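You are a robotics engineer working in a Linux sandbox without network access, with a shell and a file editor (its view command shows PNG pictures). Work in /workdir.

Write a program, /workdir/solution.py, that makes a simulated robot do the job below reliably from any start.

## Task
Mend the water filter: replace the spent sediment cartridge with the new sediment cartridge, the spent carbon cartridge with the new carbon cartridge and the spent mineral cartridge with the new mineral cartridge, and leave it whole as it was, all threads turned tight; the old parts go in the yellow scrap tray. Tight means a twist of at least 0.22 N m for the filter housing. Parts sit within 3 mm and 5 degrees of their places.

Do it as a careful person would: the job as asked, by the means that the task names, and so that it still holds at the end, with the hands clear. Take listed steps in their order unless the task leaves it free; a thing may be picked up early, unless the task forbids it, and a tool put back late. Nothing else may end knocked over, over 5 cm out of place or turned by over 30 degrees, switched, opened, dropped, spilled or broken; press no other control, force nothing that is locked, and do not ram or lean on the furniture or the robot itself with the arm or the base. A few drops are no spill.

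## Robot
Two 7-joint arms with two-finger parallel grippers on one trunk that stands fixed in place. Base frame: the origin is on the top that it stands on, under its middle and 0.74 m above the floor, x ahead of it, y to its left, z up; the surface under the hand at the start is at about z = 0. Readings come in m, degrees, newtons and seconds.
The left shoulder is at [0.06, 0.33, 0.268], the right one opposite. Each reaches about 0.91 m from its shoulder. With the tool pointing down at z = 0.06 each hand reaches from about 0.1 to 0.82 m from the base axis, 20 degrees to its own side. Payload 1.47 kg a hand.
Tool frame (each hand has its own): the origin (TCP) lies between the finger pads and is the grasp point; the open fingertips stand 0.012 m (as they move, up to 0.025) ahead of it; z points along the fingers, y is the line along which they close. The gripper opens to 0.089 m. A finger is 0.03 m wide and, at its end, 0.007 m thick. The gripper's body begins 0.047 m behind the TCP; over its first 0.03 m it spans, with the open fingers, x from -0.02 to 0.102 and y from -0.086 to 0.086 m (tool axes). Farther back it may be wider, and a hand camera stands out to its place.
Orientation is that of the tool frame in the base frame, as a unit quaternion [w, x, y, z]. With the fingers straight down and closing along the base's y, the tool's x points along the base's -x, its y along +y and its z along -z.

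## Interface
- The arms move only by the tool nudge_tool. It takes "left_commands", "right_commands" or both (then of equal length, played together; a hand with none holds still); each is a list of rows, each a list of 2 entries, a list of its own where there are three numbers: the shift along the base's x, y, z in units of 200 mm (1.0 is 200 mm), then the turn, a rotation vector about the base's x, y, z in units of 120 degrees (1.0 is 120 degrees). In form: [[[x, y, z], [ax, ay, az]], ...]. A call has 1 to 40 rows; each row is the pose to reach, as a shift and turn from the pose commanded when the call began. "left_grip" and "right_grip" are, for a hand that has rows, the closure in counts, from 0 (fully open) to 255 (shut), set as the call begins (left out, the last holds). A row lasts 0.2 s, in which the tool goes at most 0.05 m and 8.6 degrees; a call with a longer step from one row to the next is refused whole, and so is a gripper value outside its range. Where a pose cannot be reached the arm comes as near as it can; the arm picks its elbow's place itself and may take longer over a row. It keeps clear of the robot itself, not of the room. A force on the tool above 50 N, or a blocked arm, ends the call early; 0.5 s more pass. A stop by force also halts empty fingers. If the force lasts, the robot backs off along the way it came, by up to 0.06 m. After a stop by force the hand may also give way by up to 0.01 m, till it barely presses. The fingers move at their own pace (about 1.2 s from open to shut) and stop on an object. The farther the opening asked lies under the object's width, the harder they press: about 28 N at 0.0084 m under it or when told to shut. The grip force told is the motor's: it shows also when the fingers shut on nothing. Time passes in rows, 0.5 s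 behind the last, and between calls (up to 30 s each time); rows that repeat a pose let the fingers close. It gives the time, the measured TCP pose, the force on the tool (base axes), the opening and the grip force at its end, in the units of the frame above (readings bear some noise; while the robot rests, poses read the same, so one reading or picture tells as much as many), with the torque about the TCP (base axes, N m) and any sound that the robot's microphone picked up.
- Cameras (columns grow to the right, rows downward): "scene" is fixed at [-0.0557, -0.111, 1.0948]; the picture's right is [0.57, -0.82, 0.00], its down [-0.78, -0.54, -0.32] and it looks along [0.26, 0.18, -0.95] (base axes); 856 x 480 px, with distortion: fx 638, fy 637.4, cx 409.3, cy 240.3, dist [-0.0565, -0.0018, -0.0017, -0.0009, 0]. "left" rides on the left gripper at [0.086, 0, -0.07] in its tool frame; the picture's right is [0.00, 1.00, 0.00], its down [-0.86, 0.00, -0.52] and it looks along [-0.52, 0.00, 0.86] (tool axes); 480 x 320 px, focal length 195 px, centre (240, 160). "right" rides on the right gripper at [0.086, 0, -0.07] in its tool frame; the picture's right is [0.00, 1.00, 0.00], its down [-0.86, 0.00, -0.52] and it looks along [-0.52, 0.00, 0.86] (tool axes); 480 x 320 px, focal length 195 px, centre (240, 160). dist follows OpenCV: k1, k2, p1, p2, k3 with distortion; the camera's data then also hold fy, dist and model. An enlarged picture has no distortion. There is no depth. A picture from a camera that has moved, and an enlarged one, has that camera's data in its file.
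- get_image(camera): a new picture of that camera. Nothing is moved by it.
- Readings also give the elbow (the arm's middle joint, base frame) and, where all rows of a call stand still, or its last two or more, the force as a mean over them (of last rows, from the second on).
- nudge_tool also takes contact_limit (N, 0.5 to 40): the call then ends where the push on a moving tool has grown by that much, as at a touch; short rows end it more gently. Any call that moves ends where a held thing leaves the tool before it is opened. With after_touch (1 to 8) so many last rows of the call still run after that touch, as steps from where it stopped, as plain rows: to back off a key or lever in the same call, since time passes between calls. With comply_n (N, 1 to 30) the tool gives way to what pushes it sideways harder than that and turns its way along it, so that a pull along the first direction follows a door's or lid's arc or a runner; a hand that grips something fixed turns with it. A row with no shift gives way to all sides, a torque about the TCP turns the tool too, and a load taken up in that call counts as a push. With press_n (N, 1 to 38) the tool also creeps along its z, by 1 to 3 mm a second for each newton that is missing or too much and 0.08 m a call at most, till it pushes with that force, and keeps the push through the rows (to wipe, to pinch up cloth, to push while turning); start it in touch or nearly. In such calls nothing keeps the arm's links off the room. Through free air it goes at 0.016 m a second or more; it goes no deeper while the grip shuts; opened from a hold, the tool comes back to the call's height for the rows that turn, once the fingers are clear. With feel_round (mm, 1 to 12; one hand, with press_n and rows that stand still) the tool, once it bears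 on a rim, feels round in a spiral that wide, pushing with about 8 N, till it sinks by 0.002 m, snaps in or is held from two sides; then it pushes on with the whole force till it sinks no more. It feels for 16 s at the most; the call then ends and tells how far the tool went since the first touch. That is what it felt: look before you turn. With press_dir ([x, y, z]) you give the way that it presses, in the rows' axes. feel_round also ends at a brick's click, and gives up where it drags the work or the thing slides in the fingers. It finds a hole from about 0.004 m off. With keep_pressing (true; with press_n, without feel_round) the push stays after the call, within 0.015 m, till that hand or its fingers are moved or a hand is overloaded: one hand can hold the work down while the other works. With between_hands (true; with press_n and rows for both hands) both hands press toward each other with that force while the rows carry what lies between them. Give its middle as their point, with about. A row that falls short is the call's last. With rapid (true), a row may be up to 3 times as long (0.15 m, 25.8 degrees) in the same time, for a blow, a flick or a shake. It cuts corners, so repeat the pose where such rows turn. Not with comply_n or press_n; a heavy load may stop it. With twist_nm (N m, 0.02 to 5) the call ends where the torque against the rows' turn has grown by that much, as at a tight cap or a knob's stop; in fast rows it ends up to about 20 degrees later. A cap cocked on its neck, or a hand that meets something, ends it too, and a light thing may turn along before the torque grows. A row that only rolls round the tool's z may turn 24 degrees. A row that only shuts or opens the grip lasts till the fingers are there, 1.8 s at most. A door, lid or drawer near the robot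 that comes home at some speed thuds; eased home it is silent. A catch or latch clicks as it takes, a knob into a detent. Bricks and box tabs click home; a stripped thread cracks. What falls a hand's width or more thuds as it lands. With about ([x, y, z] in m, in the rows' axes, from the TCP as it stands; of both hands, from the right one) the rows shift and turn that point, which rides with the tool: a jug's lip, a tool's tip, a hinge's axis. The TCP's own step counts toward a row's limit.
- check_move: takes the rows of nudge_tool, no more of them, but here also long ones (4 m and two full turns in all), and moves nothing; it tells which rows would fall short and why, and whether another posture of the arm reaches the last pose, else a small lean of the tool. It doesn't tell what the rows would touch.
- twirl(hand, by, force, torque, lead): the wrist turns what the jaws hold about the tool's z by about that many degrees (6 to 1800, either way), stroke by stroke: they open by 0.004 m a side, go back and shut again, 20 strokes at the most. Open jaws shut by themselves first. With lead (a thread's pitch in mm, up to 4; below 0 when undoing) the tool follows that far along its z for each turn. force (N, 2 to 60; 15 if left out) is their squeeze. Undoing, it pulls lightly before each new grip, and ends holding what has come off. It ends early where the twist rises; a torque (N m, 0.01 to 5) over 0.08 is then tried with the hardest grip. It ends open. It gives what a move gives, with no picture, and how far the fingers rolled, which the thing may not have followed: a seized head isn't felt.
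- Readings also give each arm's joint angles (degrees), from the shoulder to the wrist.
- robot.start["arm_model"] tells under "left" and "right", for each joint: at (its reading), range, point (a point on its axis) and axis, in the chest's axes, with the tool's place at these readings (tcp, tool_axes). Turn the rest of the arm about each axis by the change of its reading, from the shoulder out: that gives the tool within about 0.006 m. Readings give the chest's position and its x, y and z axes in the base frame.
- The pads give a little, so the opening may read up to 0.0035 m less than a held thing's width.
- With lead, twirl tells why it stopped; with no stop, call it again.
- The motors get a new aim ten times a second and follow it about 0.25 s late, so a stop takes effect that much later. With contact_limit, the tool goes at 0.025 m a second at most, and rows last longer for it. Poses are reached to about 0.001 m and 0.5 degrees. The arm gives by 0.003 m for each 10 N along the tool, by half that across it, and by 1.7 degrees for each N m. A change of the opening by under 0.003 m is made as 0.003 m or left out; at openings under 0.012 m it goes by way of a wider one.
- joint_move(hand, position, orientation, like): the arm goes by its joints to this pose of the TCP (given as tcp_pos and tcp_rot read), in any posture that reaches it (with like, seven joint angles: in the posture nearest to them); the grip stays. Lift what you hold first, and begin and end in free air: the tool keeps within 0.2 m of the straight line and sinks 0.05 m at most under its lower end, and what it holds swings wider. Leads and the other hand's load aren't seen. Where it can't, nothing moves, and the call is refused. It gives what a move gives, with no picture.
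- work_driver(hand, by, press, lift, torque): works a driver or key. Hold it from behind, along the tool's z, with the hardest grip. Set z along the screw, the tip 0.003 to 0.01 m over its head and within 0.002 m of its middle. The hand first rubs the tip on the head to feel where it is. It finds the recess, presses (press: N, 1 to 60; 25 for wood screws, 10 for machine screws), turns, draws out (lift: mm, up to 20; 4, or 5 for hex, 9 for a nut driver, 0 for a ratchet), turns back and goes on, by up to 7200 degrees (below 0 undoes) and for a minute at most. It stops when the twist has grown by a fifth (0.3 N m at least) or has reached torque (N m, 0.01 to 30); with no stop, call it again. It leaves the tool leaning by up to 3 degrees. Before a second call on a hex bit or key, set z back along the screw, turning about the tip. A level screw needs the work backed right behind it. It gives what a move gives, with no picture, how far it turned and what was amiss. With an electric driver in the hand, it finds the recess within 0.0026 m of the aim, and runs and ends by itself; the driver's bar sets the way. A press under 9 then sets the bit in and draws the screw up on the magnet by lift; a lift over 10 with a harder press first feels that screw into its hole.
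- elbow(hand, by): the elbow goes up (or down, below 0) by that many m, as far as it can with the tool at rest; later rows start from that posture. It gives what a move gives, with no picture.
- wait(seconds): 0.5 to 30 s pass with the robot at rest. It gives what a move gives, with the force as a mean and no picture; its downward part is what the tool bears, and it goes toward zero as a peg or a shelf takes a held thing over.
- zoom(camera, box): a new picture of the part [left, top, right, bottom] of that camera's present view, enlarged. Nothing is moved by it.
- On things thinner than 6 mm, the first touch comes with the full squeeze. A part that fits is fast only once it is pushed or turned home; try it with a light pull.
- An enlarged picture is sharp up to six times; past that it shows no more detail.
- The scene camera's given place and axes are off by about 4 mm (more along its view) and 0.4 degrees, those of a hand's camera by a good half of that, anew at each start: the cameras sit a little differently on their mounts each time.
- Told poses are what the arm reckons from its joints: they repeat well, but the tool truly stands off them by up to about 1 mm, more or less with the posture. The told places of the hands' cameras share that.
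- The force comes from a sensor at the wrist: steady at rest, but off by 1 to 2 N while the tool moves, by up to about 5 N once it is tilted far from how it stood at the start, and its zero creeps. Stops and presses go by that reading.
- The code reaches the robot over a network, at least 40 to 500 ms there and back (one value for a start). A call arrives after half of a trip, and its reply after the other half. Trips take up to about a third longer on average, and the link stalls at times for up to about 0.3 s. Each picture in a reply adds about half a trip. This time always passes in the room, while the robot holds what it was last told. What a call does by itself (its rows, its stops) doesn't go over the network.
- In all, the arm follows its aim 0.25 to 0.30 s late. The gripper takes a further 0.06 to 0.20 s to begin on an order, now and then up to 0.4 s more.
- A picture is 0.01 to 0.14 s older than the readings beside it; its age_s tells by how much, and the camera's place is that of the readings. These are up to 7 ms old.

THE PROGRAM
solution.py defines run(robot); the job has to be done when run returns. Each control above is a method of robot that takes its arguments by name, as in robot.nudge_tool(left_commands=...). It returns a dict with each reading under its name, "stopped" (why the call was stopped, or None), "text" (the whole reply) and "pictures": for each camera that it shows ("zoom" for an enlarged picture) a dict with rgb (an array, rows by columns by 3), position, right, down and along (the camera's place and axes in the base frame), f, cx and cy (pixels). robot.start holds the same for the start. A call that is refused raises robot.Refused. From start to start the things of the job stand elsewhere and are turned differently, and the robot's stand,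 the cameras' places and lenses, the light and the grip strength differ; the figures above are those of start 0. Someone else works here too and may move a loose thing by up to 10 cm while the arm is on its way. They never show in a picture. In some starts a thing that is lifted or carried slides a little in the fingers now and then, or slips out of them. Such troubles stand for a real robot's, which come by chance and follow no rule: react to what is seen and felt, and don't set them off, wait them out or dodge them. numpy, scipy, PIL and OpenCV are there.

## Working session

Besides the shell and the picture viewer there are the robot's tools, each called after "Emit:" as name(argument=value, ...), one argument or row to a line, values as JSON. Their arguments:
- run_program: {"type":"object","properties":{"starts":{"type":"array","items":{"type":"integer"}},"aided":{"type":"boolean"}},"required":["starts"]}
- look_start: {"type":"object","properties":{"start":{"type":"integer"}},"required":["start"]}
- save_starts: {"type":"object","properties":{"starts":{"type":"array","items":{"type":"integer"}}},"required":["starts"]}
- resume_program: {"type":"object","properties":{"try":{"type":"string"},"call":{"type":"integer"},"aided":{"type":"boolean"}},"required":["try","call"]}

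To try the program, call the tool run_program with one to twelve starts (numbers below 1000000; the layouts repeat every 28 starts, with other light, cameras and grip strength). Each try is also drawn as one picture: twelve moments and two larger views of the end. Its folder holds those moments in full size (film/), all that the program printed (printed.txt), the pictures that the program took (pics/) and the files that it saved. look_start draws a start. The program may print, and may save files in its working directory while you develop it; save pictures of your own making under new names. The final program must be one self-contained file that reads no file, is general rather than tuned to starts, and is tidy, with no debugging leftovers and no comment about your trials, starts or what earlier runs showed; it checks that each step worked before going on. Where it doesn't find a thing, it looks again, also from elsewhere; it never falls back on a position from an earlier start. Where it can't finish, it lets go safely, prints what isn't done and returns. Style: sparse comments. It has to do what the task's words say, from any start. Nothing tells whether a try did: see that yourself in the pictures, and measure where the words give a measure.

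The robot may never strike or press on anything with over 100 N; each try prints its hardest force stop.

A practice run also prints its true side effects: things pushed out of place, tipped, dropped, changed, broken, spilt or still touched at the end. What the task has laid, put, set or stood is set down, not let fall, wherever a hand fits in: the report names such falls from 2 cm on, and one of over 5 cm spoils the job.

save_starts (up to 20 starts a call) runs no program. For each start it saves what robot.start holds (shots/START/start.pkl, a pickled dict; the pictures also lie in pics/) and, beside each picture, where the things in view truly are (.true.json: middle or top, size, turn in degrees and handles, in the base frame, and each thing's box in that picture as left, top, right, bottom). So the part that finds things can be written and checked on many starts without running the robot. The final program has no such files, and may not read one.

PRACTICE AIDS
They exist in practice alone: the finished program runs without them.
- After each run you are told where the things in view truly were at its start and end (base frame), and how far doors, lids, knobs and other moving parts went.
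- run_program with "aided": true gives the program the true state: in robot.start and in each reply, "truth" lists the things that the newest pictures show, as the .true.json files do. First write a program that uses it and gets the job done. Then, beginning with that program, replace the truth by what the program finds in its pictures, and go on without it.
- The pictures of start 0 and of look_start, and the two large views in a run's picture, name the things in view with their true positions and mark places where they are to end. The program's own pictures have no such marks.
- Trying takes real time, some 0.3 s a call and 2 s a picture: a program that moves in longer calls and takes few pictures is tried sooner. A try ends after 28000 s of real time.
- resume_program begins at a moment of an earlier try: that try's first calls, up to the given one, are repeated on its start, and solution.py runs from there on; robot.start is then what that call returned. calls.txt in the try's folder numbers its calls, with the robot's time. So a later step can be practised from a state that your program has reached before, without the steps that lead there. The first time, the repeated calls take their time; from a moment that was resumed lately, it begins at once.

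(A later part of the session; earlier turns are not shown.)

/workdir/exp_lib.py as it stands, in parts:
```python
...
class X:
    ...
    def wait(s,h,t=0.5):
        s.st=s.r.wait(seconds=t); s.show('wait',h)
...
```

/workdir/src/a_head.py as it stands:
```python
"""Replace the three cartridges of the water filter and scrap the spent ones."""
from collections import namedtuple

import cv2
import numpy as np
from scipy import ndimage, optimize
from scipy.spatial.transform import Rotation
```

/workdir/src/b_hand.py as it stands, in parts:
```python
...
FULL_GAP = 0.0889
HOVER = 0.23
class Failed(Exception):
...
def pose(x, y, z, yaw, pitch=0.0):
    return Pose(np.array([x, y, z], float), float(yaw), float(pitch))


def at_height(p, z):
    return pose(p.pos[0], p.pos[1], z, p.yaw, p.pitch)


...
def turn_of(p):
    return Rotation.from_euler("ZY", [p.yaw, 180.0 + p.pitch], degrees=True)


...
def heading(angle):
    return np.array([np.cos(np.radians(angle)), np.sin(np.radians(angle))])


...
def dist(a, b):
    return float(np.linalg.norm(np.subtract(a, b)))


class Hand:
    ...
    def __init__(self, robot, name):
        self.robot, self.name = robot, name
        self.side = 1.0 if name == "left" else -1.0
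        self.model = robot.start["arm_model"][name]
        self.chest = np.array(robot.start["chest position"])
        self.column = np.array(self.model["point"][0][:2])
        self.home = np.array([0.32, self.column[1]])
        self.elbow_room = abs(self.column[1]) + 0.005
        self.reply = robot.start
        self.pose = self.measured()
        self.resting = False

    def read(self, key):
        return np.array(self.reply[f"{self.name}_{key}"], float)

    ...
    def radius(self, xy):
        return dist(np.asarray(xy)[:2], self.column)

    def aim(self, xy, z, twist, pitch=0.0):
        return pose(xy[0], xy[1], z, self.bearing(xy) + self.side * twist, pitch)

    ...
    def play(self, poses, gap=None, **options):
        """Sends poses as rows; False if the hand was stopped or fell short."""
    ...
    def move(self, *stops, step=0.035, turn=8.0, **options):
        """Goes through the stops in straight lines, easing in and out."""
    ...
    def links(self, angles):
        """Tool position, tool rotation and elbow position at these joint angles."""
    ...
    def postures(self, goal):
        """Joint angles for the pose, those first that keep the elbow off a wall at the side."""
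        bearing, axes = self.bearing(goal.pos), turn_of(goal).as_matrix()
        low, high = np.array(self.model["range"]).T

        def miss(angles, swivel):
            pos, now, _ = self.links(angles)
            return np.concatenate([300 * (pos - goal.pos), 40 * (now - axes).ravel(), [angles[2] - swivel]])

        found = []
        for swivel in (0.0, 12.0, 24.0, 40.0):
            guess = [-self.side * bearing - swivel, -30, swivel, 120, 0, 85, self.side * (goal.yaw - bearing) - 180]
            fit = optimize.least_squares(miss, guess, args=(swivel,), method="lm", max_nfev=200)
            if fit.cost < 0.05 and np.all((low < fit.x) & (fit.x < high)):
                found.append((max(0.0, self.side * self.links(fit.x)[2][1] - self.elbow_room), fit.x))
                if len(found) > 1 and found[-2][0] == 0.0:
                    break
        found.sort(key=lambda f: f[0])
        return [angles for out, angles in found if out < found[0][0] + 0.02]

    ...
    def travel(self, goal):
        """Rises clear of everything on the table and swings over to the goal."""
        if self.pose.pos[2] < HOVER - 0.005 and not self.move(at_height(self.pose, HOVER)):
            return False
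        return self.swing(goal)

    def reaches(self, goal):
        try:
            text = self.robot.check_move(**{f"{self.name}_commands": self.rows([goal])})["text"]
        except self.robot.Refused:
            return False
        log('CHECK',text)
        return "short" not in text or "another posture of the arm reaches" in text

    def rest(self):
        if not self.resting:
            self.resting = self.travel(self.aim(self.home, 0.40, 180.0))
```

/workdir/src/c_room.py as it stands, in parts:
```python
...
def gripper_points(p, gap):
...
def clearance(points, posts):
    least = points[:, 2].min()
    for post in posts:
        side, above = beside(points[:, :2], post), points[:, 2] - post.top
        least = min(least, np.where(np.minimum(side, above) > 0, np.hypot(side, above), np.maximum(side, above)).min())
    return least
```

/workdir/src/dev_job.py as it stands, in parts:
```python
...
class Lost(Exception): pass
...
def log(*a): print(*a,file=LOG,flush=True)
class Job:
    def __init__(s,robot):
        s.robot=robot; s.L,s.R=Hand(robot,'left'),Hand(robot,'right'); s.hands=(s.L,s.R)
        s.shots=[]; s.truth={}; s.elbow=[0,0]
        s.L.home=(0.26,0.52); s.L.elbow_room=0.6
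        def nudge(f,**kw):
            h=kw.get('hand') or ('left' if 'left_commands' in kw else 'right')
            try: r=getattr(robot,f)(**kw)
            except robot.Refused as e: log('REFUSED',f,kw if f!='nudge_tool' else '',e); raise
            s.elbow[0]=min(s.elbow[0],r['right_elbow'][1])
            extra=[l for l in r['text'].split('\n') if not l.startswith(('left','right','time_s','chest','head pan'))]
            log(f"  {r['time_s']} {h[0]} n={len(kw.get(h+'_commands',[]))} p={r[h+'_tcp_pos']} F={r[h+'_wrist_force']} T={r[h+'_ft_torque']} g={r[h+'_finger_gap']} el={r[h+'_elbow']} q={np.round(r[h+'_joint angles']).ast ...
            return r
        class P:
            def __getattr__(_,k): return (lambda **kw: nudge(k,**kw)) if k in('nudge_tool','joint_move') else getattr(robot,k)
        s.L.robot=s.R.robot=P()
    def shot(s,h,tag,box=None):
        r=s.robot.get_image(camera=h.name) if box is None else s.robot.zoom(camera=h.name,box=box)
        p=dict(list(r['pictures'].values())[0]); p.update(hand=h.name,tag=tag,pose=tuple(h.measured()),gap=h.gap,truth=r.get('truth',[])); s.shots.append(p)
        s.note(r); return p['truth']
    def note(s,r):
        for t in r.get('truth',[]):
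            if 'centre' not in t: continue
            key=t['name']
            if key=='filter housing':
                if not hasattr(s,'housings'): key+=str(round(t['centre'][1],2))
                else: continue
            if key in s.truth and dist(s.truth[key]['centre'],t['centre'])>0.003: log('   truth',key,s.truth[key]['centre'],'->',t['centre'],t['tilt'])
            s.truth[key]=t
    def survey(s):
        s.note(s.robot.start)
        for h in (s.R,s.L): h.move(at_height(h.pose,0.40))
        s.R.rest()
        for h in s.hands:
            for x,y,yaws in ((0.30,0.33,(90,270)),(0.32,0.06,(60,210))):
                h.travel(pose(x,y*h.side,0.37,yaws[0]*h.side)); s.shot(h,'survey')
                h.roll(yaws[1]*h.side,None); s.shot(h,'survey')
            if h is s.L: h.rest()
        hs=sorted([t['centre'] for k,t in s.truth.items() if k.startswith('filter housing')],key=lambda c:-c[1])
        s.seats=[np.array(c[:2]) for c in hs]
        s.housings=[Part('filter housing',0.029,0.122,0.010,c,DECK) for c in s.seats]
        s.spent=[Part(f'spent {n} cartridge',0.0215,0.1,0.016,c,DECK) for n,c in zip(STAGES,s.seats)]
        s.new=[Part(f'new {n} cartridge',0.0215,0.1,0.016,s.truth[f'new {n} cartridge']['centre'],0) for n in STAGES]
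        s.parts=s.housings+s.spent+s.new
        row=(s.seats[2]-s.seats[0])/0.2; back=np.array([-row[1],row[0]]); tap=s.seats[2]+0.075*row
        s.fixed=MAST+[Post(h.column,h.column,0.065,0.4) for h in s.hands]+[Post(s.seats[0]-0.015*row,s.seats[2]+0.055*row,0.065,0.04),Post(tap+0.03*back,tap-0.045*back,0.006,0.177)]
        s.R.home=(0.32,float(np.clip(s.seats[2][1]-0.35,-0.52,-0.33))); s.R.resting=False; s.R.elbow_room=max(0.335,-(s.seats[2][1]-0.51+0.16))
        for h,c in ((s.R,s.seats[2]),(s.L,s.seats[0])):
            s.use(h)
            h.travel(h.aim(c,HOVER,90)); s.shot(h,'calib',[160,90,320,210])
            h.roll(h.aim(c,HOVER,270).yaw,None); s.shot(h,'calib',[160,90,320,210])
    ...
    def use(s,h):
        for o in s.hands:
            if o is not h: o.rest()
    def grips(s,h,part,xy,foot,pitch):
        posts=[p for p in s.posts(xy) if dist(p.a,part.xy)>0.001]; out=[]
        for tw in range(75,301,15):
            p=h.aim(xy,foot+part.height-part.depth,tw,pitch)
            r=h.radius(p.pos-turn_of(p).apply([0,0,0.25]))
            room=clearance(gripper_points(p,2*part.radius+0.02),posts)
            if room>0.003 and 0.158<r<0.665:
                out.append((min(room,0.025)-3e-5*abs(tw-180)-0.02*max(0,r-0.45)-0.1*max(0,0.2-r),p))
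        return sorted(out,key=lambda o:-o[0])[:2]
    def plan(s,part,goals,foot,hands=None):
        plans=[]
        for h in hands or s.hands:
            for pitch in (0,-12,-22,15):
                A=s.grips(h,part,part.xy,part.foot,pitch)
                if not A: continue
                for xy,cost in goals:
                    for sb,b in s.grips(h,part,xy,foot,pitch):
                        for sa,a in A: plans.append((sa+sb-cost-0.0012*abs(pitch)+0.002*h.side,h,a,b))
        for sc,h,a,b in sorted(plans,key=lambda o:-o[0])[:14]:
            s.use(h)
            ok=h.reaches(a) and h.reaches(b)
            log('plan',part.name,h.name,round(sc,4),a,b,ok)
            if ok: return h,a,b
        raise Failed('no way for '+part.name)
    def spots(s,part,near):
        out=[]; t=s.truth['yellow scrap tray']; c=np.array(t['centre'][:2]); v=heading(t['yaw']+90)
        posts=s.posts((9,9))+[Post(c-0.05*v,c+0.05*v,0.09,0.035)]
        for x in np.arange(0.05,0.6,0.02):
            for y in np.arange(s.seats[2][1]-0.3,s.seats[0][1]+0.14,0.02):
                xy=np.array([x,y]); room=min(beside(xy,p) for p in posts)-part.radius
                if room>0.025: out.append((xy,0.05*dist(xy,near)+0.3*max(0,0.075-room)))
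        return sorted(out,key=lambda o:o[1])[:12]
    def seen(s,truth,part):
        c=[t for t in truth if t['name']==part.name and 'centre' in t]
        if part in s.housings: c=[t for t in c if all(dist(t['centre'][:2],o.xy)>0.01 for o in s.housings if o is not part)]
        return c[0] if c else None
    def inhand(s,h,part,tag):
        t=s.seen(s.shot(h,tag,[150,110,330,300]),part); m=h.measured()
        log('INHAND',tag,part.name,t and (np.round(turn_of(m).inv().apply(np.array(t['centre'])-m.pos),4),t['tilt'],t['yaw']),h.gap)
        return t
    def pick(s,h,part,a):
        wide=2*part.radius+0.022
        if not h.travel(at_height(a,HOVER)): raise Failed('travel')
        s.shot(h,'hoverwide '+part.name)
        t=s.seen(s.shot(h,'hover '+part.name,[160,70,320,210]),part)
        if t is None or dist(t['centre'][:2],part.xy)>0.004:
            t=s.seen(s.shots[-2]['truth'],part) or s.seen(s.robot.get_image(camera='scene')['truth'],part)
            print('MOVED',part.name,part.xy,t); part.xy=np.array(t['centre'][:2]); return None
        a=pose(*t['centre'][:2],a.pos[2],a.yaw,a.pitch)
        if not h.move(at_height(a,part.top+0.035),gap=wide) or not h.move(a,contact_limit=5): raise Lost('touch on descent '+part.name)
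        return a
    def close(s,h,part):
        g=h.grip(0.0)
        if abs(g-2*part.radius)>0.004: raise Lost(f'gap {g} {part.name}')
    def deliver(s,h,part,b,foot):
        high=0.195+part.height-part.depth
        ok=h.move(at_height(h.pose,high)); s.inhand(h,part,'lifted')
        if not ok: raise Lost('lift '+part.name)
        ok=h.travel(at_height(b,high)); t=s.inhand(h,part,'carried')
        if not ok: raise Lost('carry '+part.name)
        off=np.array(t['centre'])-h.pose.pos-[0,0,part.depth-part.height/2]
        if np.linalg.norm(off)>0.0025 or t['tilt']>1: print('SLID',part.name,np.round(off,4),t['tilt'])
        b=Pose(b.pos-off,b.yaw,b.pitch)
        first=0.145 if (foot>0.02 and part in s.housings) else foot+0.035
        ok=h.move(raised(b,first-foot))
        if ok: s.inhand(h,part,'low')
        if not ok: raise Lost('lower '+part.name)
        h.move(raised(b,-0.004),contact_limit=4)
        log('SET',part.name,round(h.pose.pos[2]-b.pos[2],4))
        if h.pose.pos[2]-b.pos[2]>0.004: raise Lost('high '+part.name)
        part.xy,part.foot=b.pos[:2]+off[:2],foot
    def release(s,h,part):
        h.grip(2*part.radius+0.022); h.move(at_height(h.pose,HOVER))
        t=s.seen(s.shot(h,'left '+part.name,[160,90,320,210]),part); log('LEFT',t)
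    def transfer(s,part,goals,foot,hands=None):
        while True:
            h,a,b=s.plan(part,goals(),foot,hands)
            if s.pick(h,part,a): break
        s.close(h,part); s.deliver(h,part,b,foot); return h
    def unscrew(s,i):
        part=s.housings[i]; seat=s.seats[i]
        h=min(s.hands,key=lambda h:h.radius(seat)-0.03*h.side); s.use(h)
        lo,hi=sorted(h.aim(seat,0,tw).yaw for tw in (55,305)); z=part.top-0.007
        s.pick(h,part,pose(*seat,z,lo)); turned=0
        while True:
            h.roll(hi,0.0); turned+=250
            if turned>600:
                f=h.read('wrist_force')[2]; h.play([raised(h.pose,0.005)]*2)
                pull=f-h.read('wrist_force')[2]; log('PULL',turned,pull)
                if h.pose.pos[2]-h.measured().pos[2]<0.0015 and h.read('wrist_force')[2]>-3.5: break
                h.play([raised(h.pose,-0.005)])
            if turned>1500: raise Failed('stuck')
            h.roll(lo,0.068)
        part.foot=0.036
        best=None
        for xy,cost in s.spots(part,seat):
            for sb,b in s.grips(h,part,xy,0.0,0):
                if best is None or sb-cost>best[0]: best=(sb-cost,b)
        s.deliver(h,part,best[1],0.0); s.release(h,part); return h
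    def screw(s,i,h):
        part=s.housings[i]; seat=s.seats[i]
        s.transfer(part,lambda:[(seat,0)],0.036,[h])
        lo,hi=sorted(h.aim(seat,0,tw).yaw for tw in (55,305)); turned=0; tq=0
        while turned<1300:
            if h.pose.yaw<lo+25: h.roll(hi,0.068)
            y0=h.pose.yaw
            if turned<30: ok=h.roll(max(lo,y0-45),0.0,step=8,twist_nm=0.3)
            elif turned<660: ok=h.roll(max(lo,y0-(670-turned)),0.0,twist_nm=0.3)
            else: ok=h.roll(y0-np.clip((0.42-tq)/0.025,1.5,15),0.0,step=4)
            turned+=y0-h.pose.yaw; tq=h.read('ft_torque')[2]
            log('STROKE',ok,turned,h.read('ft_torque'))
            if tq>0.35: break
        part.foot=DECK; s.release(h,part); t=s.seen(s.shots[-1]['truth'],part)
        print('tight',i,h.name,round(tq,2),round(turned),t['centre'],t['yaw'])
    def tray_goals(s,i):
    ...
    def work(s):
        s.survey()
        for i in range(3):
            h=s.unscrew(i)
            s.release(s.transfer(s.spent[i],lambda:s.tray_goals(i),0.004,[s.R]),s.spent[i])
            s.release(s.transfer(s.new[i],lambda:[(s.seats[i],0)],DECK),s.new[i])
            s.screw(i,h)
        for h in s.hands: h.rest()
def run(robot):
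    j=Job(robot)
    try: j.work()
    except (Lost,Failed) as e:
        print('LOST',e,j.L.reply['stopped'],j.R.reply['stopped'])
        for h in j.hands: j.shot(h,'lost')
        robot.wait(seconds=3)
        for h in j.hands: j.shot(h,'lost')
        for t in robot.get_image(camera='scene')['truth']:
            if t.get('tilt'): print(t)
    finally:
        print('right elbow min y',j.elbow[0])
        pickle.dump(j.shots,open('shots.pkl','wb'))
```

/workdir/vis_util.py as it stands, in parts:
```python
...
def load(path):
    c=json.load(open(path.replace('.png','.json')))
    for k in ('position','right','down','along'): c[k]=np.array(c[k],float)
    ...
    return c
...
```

```bash
cd /workdir; echo 15; sed 's/el=.*q=/q=/' runs/015_start15/log.txt | tail -12 | cut -c1-300; grep -h INHAND runs/015_*/log.txt | awk '{print $2,$4,$6,$7,$8,$9,$10,$11,$12,$13}' | sort -k6 | awk 'NR%1==0' | grep -v "0.03[3456]" | head -20; for s in 5 7 16 23 27; do echo == $s; grep -v "^CHECK every" runs/015_start$s/log.txt | tail -7 | cut -c1-330; done
```

```text
15
  48.3 l n=0 p=[0.3199, 0.1802, 0.2303] F=[0.1, 0.2, -0.1] T=[-0.02, 0.03, -0.01] g=0.0888 q=[ 30 -34   0 148   0  67 -90] {}  
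  51.4 l n=10 p=[0.3203, 0.1797, 0.2304] F=[0.2, 0.3, -0.2] T=[-0.03, 0.05, 0.0] g=0.0888 q=[-10 -42  34 146  23  72  68] {}  
CHECK every row is in reach
CHECK every row is in reach
plan new sediment cartridge left 0.0333 Pose(pos=array([0.414, 0.092, 0.084]), yaw=146.08641301165963, pitch=0.0) Pose(pos=array([ 0.45 , -0.04 ,  0.084]), yaw=136.507435758775, pitch=0.0) True
  55.4 l n=0 p=[0.4144, 0.0924, 0.2296] F=[0.0, 0.1, -0.1] T=[0.0, 0.0, 0.0] g=0.0888 q=[ 33  -8   1 126   0  62   0] {}  
  57.9 l n=5 p=[0.4144, 0.0924, 0.1355] F=[0.2, 0.1, 0.0] T=[0.01, 0.04, 0.0] g=0.0647 q=[ 32  -1   2 134   0  46   0] {'left_grip': 69}  
  60.8 l n=4 p=[0.414, 0.0923, 0.084] F=[0.0, 0.5, -0.1] T=[-0.06, 0.02, 0.01] g=0.0647 q=[ 32   5   2 137   0  37   0] {'contact_limit': 5}  
  63.0 l n=1 p=[0.414, 0.0923, 0.0844] F=[0.1, 0.3, 0.5] T=[-0.01, 0.04, 0.01] g=0.0429 q=[ 32   5   2 137   0  38   0] {'left_grip': 255}  
  64.6 l n=8 p=[0.4138, 0.0925, 0.19] F=[-0.1, 0.0, -0.3] T=[0.02, -0.01, 0.01] g=0.002 q=[ 31  -6   2 130   0  56   0] {} stopped in row 5 (left hand): the held thing left the tool; the commanded pose is now the measured one stopped in row 5 (left hand): the held thing left the tool; the commanded 
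   truth new sediment cartridge [0.414, 0.092, 0.05] -> [0.414, 0.087, 0.05] 0
INHAND lifted new sediment cartridge (array([0.003 , 0.0045, 0.14  ]), 0, -176.0) 0.002
lifted sediment (array([0.003 , 0.0045, 0.14 ]), 0, -176.0) 0.002
== 5
  60.3 l n=1 p=[0.1952, -0.0924, 0.0839] F=[0.3, 0.0, 0.5] T=[0.0, 0.02, 0.01] g=0.0416 el=[0.09, 0.2411, 0.5508] q=[ 70   8   2 133   0  39 -60] {'left_grip': 255}  
  62.7 l n=8 p=[0.1954, -0.0927, 0.2795] F=[0.0, 0.0, -0.6] T=[0.0, -0.01, 0.0] g=0.0416 el=[0.064, 0.3109, 0.565] q=[ 68  -6   4 116   0  71 -60] {}  
   truth new sediment cartridge [0.195, -0.093, 0.05] -> [0.195, -0.093, 0.245] 0
INHAND lifted new sediment cartridge (array([0.0005, 0.0001, 0.0345]), 0, -136.0) 0.0416
REFUSED joint_move {'hand': 'left', 'position': [0.09000000000000001, -0.13999999999999974, 0.279], 'orientation': [np.float64(3.5708928609285223e-17), np.float64(-0.8123493796309114), np.float64(0.5831710601644028), np.float64(4.9742053377716684e-17)], 'like': [86.34843331066763, -1.3724075146489594, -4.3035945272494575e-12, 11
REFUSED joint_move {'hand': 'left', 'position': [0.09000000000000001, -0.13999999999999974, 0.279], 'orientation': [np.float64(3.5708928609285223e-17), np.float64(-0.8123493796309114), np.float64(0.5831710601644028), np.float64(4.9742053377716684e-17)], 'like': [74.20850829622967, -1.4047312837279886, 12.000000000001135, 110.076
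INHAND carried new sediment cartridge (array([0.0005, 0.0001, 0.0345]), 0, -136.0) 0.0416
== 7
  39.5 r n=0 p=[0.3199, -0.5204, 0.3998] F=[-0.1, -0.4, -0.4] T=[0.06, -0.02, 0.01] g=0.0888 el=[-0.0118, -0.274, 0.5508] q=[-37 -28   1 115   0  93   0] {}  
  42.4 l n=0 p=[0.3189, -0.1206, 0.2291] F=[-0.6, -0.6, -0.4] T=[0.07, -0.06, -0.01] g=0.0888 el=[0.1109, 0.243, 0.5481] q=[ 59  10   2 105   0  66 -90] {}  
  45.2 l n=10 p=[0.3199, -0.1199, 0.2301] F=[0.1, 0.1, -0.1] T=[-0.02, 0.01, 0.0] g=0.0888 el=[0.1059, 0.241, 0.548] q=[ 66  10  -6 105   1  66  90] {}  
CHECK left hand would fall short: row 1 (row 1: the arm would meet the robot's body; short by 0.064 m and 55.0 degrees; another posture of the arm reaches the last pose)
plan new sediment cartridge left 0.0345 Pose(pos=array([ 0.213, -0.186,  0.084]), yaw=16.51570258895312, pitch=0.0) Pose(pos=array([ 0.13 , -0.1  ,  0.084]), yaw=99.24611274556325, pitch=0.0) True
REFUSED joint_move {'hand': 'left', 'position': [0.213, -0.186, 0.23], 'orientation': [np.float64(6.059746558094306e-17), np.float64(-0.1436282335025166), np.float64(0.9896317145993991), np.float64(8.79469282130228e-18)], 'like': [73.48396427366366, 12.999868834400361, -8.979143362623573e-12, 100.41499105641712, 0.00101789813434
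REFUSED joint_move {'hand': 'left', 'position': [0.213, -0.186, 0.23], 'orientation': [np.float64(6.059746558094306e-17), np.float64(-0.1436282335025166), np.float64(0.9896317145993991), np.float64(8.79469282130228e-18)], 'like': [62.69102928492369, 13.261308961591094, 11.999999999982496, 100.40022194183842, -2.9773097654690672,
== 16
   truth new carbon cartridge [0.115, -0.012, 0.05] -> [0.115, -0.012, 0.245] 0
INHAND lifted new carbon cartridge (array([-0.0003,  0.0005,  0.0344]), 0, -93.0) 0.0428
  101.9 l n=0 p=[0.1506, -0.1403, 0.2795] F=[-0.1, 0.4, -0.9] T=[-0.07, -0.02, 0.0] g=0.0428 el=[0.0701, 0.2761, 0.5611] q=[ 79   0   0 108   0  72   0] {}  
   truth new carbon cartridge [0.115, -0.012, 0.245] -> [0.151, -0.14, 0.245] 0
INHAND carried new carbon cartridge (array([-0.0001, -0.0004,  0.0345]), 0, -136.0) 0.0428
  104.1 l n=7 p=[0.1506, -0.1404, 0.2127] F=[-0.1, 0.0, -0.8] T=[-0.02, 0.0, 0.0] g=0.0428 el=[0.073, 0.2648, 0.5581] q=[ 78   3   1 116   0  61   0] {}  
   truth new carbon cartridge [0.151, -0.14, 0.245] -> [0.15, -0.14, 0.178] 0
== 23
   truth mill side wall [0.29, 0.545, 0.031] -> [0.29, 0.595, 0.031] 0
   truth mill side wall [0.29, 0.595, 0.031] -> [0.29, 0.545, 0.031] 0
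   truth mill side wall [0.29, 0.545, 0.031] -> [0.29, 0.595, 0.031] 0
   truth mill side wall [0.29, 0.595, 0.031] -> [0.29, 0.545, 0.031] 0
   truth mill side wall [0.29, 0.545, 0.031] -> [0.29, 0.595, 0.031] 0
   truth mill side wall [0.29, 0.595, 0.031] -> [0.29, 0.545, 0.031] 0
   truth mill side wall [0.29, 0.545, 0.031] -> [0.29, 0.595, 0.031] 0
== 27
CHECK left hand would fall short: row 1 (row 1: the arm would meet the other arm; short by 0.046 m and 18.0 degrees; no clear posture reaches the last pose from here; it does with the tool turned by [-14.0, -6.0, 0.0] degrees about the base axes)
plan new sediment cartridge left 0.0432 Pose(pos=array([ 0.12 , -0.095,  0.084]), yaw=83.03571071053479, pitch=0.0) Pose(pos=array([ 0.15 , -0.2  ,  0.084]), yaw=114.63753811293095, pitch=0.0) False
CHECK left hand would fall short: row 1 (row 1: the arm would meet the other arm; short by 0.042 m and 20.0 degrees; no clear posture reaches the last pose from here; it does with the tool turned by [-15.0, -3.0, 0.0] degrees about the base axes)
plan new sediment cartridge left 0.0431 Pose(pos=array([ 0.12 , -0.095,  0.084]), yaw=83.03571071053479, pitch=0.0) Pose(pos=array([ 0.17 , -0.22 ,  0.084]), yaw=101.30993247402021, pitch=0.0) False
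plan new sediment cartridge left 0.0421 Pose(pos=array([ 0.12 , -0.095,  0.084]), yaw=98.03571071053479, pitch=0.0) Pose(pos=array([ 0.17 , -0.18 ,  0.084]), yaw=102.1714582085875, pitch=0.0) True
REFUSED joint_move {'hand': 'left', 'position': [0.12, -0.095, 0.23], 'orientation': [np.float64(4.015762608281865e-17), np.float64(-0.7549139943561551), np.float64(0.6558238034146328), np.float64(4.622515034099042e-17)], 'like': [81.9654911681324, -7.5803205185745135, -9.48291911681243e-12, 124.96764851908112, 7.383912181260735
REFUSED joint_move {'hand': 'left', 'position': [0.12, -0.095, 0.23], 'orientation': [np.float64(4.015762608281865e-17), np.float64(-0.7549139943561551), np.float64(0.6558238034146328), np.float64(4.622515034099042e-17)], 'like': [69.4381836209419, -7.753896101006134, 12.00000000000188, 124.96041938279815, 1.809149248882057, 62.
```

```bash
cd /workdir && python3 - <<'E'
s=open('src/b_hand.py').read()
s=s.replace('''        self.home = np.array([0.32, self.column[1]])
        self.elbow_room = abs(self.column[1]) + 0.005
''','''        self.side_room = 0.005
''')
s=s.replace("self.side * self.links(fit.x)[2][1] - self.elbow_room)","self.side * (self.links(fit.x)[2][1] - self.column[1]) - self.side_room)")
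s=s.replace('''            self.resting = self.travel(self.aim(self.home, 0.40, 180.0))''','''            out = np.degrees(np.arcsin(min(self.side_room / 0.27, 0.75)))
            self.resting = self.travel(self.aim(self.column + 0.27 * heading(self.side * out), 0.58, 180.0))''')
s=s.replace("        log('CHECK',text)\n","        if 'short' in text: log('CHECK',text)\n")
open('src/b_hand.py','w').write(s)

s=open('src/dev_job.py').read()
s=s.replace("s.L.home=(0.26,0.52); s.L.elbow_room=0.6","s.L.side_room=0.3; s.barred=[]")
s=s.replace("s.R.home=(0.32,float(np.clip(s.seats[2][1]-0.35,-0.52,-0.33))); s.R.resting=False; s.R.elbow_room=max(0.335,-(s.seats[2][1]-0.51+0.16))","s.R.side_room=max(0.005,-(s.seats[2][1]-0.51+0.16)-0.33)")
s=s.replace("            if key in s.truth and dist","            if 'mill' not in key and key in s.truth and dist")
s=s.replace("log('REFUSED',f,kw if f!='nudge_tool' else '',e)","log('REFUSED',f,h,np.round(kw.get('position',0),3),np.round(kw.get('like',0)),e)")
i=s.index("    def grips(");j=s.index("    def spots(")
s=s[:i]+'''    def grips(s,h,part,xy,foot,pitch):
        posts=[p for p in s.posts(xy) if dist(p.a,part.xy)>0.001]; out=[]
        other=min(o.radius(xy) for o in s.hands if o is not h)
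        if other<0.17: return []
        for tw in range(75,301,15):
            p=h.aim(xy,foot+part.height-part.depth,tw,pitch)
            r=h.radius(p.pos-turn_of(p).apply([0,0,0.25]))
            if not 0.152<r<0.665 or any(n==h.name and dist(q.pos[:2],p.pos[:2])<0.02 and abs(q.yaw-p.yaw)<20 and q.pitch==pitch for n,q in s.barred): continue
            room=clearance(gripper_points(p,2*part.radius+0.02),posts)
            if room>0.003:
                out.append((min(room,0.02)-3e-5*abs(tw-180)-0.02*max(0,r-0.45)-0.2*max(0,0.18-r)-0.15*max(0,0.34-other),p))
        return sorted(out,key=lambda o:-o[0])[:3]
    def free(s,h,p,high):
        ok=h.reaches(p) and h.reaches(at_height(p,high))
        if not ok: s.barred.append((h.name,p))
        return ok
    def plan(s,part,goals,foot):
        for _ in range(20):
            plans=[]
            for h in s.hands:
                for pitch in (0,-12,-22,15):
                    A=s.grips(h,part,part.xy,part.foot,pitch)
                    if not A: continue
                    for xy,cost in goals:
                        for sb,b in s.grips(h,part,xy,foot,pitch)[:1]:
                            plans.append((A[0][0]+sb-cost-0.0008*abs(pitch)+0.001*h.side,h,A[0][1],b))
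            if not plans: break
            sc,h,a,b=max(plans,key=lambda o:o[0]); s.use(h); high=0.195+part.height-part.depth
            ok=s.free(h,a,high) and s.free(h,b,high)
            log('plan',part.name,h.name,round(sc,4),a,b,ok)
            if ok: return h,a,b
        raise Failed('no way for '+part.name)
'''+s[j:]
s=s.replace("out.append((xy,0.05*dist(xy,near)+0.3*max(0,0.075-room)))","out.append((xy,0.05*dist(xy,near)+0.3*max(0,0.075-room)+0.15*max(0,0.3-min(o.radius(xy) for o in s.hands))*0.3))")
s=s.replace("        if not h.travel(at_height(a,HOVER)): raise Failed('travel')\n","        if not h.travel(at_height(a,HOVER)): print('BARRED',part.name); s.barred.append((h.name,a)); return None\n")
s=s.replace("        s.shot(h,'hoverwide '+part.name)\n","        s.shot(h,'hoverwide '+part.name) if part in s.new else None\n")
s=s.replace("t=s.seen(s.shots[-2]['truth'],part) or s.seen(s.robot.get_image(camera='scene')['truth'],part)","t=s.seen(s.shot(h,'moved '+part.name),part) or s.seen(s.robot.get_image(camera='scene')['truth'],part)")
s=s.replace("        ok=h.move(at_height(h.pose,high)); s.inhand(h,part,'lifted')\n        if not ok: raise Lost('lift '+part.name)","        ok=h.move(at_height(h.pose,high),step=0.025)\n        if not ok: raise Lost('lift '+part.name)\n        s.inhand(h,part,'lifted')")
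s=s.replace("        if np.linalg.norm(off)>0.0025 or t['tilt']>1:","        if np.linalg.norm(off)>0.004 or t['tilt']>1:")
i=s.index("    def transfer(");j=s.index("    def unscrew(")
s=s[:i]+'''    def recover(s,h,part,e):
        print('LOST',e,h.name,h.reply['time_s'],h.reply['stopped'],h.pose.pos.round(3),h.gap)
        if h.gap>0.02: raise Failed('still held')
        h.play([at_height(h.pose,h.pose.pos[2]+0.001)],gap=FULL_GAP); h.move(at_height(h.pose,0.30)); s.robot.wait(seconds=2)
        t=s.seen(s.shot(h,'fallen '+part.name),part) or s.seen(s.robot.get_image(camera='scene')['truth'],part)
        print('   now',t and (t['centre'],t['tilt'],t['yaw']))
        if t is None or t['tilt']>3:
            c=h.pose.pos if t is None else t['centre']
            for tw in (90,180,270): h.travel(h.aim(c,0.30,tw)); s.shot(h,'fallen '+part.name)
            raise Failed('fallen')
        part.xy=np.array(t['centre'][:2]); part.foot=t['foot_top_z'][0]
    def transfer(s,part,goals,foot):
        for _ in range(6):
            h,a,b=s.plan(part,goals(),foot)
            try:
                if not s.pick(h,part,a): continue
                s.close(h,part); s.deliver(h,part,b,foot); return h
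            except Lost as e: s.recover(h,part,e)
        raise Failed('tries')
'''+s[j:]
s=s.replace("        s.deliver(h,part,best[1],0.0); s.release(h,part); return h","""        try: s.deliver(h,part,best[1],0.0)
        except Lost as e:
            s.recover(h,part,e); h=s.transfer(part,lambda:s.spots(part,seat),0.0)
        s.release(h,part); return h""")
s=s.replace("s.transfer(part,lambda:[(seat,0)],0.036,[h])","h=s.transfer(part,lambda:[(seat,0)],0.036)").replace("0.004,[s.R])","0.004)")
s=s.replace("print('tight',i,h.name,round(tq,2),round(turned),t['centre'],t['yaw'])","print('tight',i,h.name,round(tq,2),round(turned),t['centre'][2],end='; ')")
s=s.replace("        for h in j.hands: j.shot(h,'lost')\n        robot.wait(seconds=3)\n","")
open('src/dev_job.py','w').write(s)
E
cat src/a_head.py src/b_hand.py src/c_room.py src/dev_job.py > solution.py; python3 -m py_compile solution.py; python3 - <<'E'
import json,glob
for i in range(28):
    T=json.load(open(f'/workdir/shots/{i}/pics/000_scene.true.json'))['things']
    b=[t['centre'][:2] for t in T if t['name']=='water filter base']
    print(i,b,end='; ')
E
```

```text
0 [[0.32, -0.04]]; 1 [[0.22, 0.11]]; 2 [[0.32, -0.24]]; 3 [[0.32, -0.24]]; 4 [[0.32, 0.06]]; 5 [[0.32, -0.04]]; 6 [[0.32, -0.04]]; 7 [[0.32, -0.24]]; 8 [[0.32, 0.06]]; 9 [[0.32, -0.24]]; 10 [[0.32, -0.04]]; 11 [[0.32, -0.24]]; 12 [[0.32, -0.04]]; 13 [[0.27, 0.11]]; 14 [[0.32, 0.11]]; 15 [[0.32, 0.06]]; 16 [[0.32, -0.14]]; 17 [[0.32, -0.04]]; 18 [[0.32, -0.04]]; 19 [[0.32, 0.06]]; 20 [[0.32, 0.06]]; 21 [[0.32, 0.06]]; 22 [[0.27, 0.11]]; 23 [[0.32, -0.04]]; 24 [[0.32, -0.14]]; 25 [[0.32, -0.24]]; 26 [[0.32, 0.06]]; 27 [[0.32, -0.24]]; 
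```

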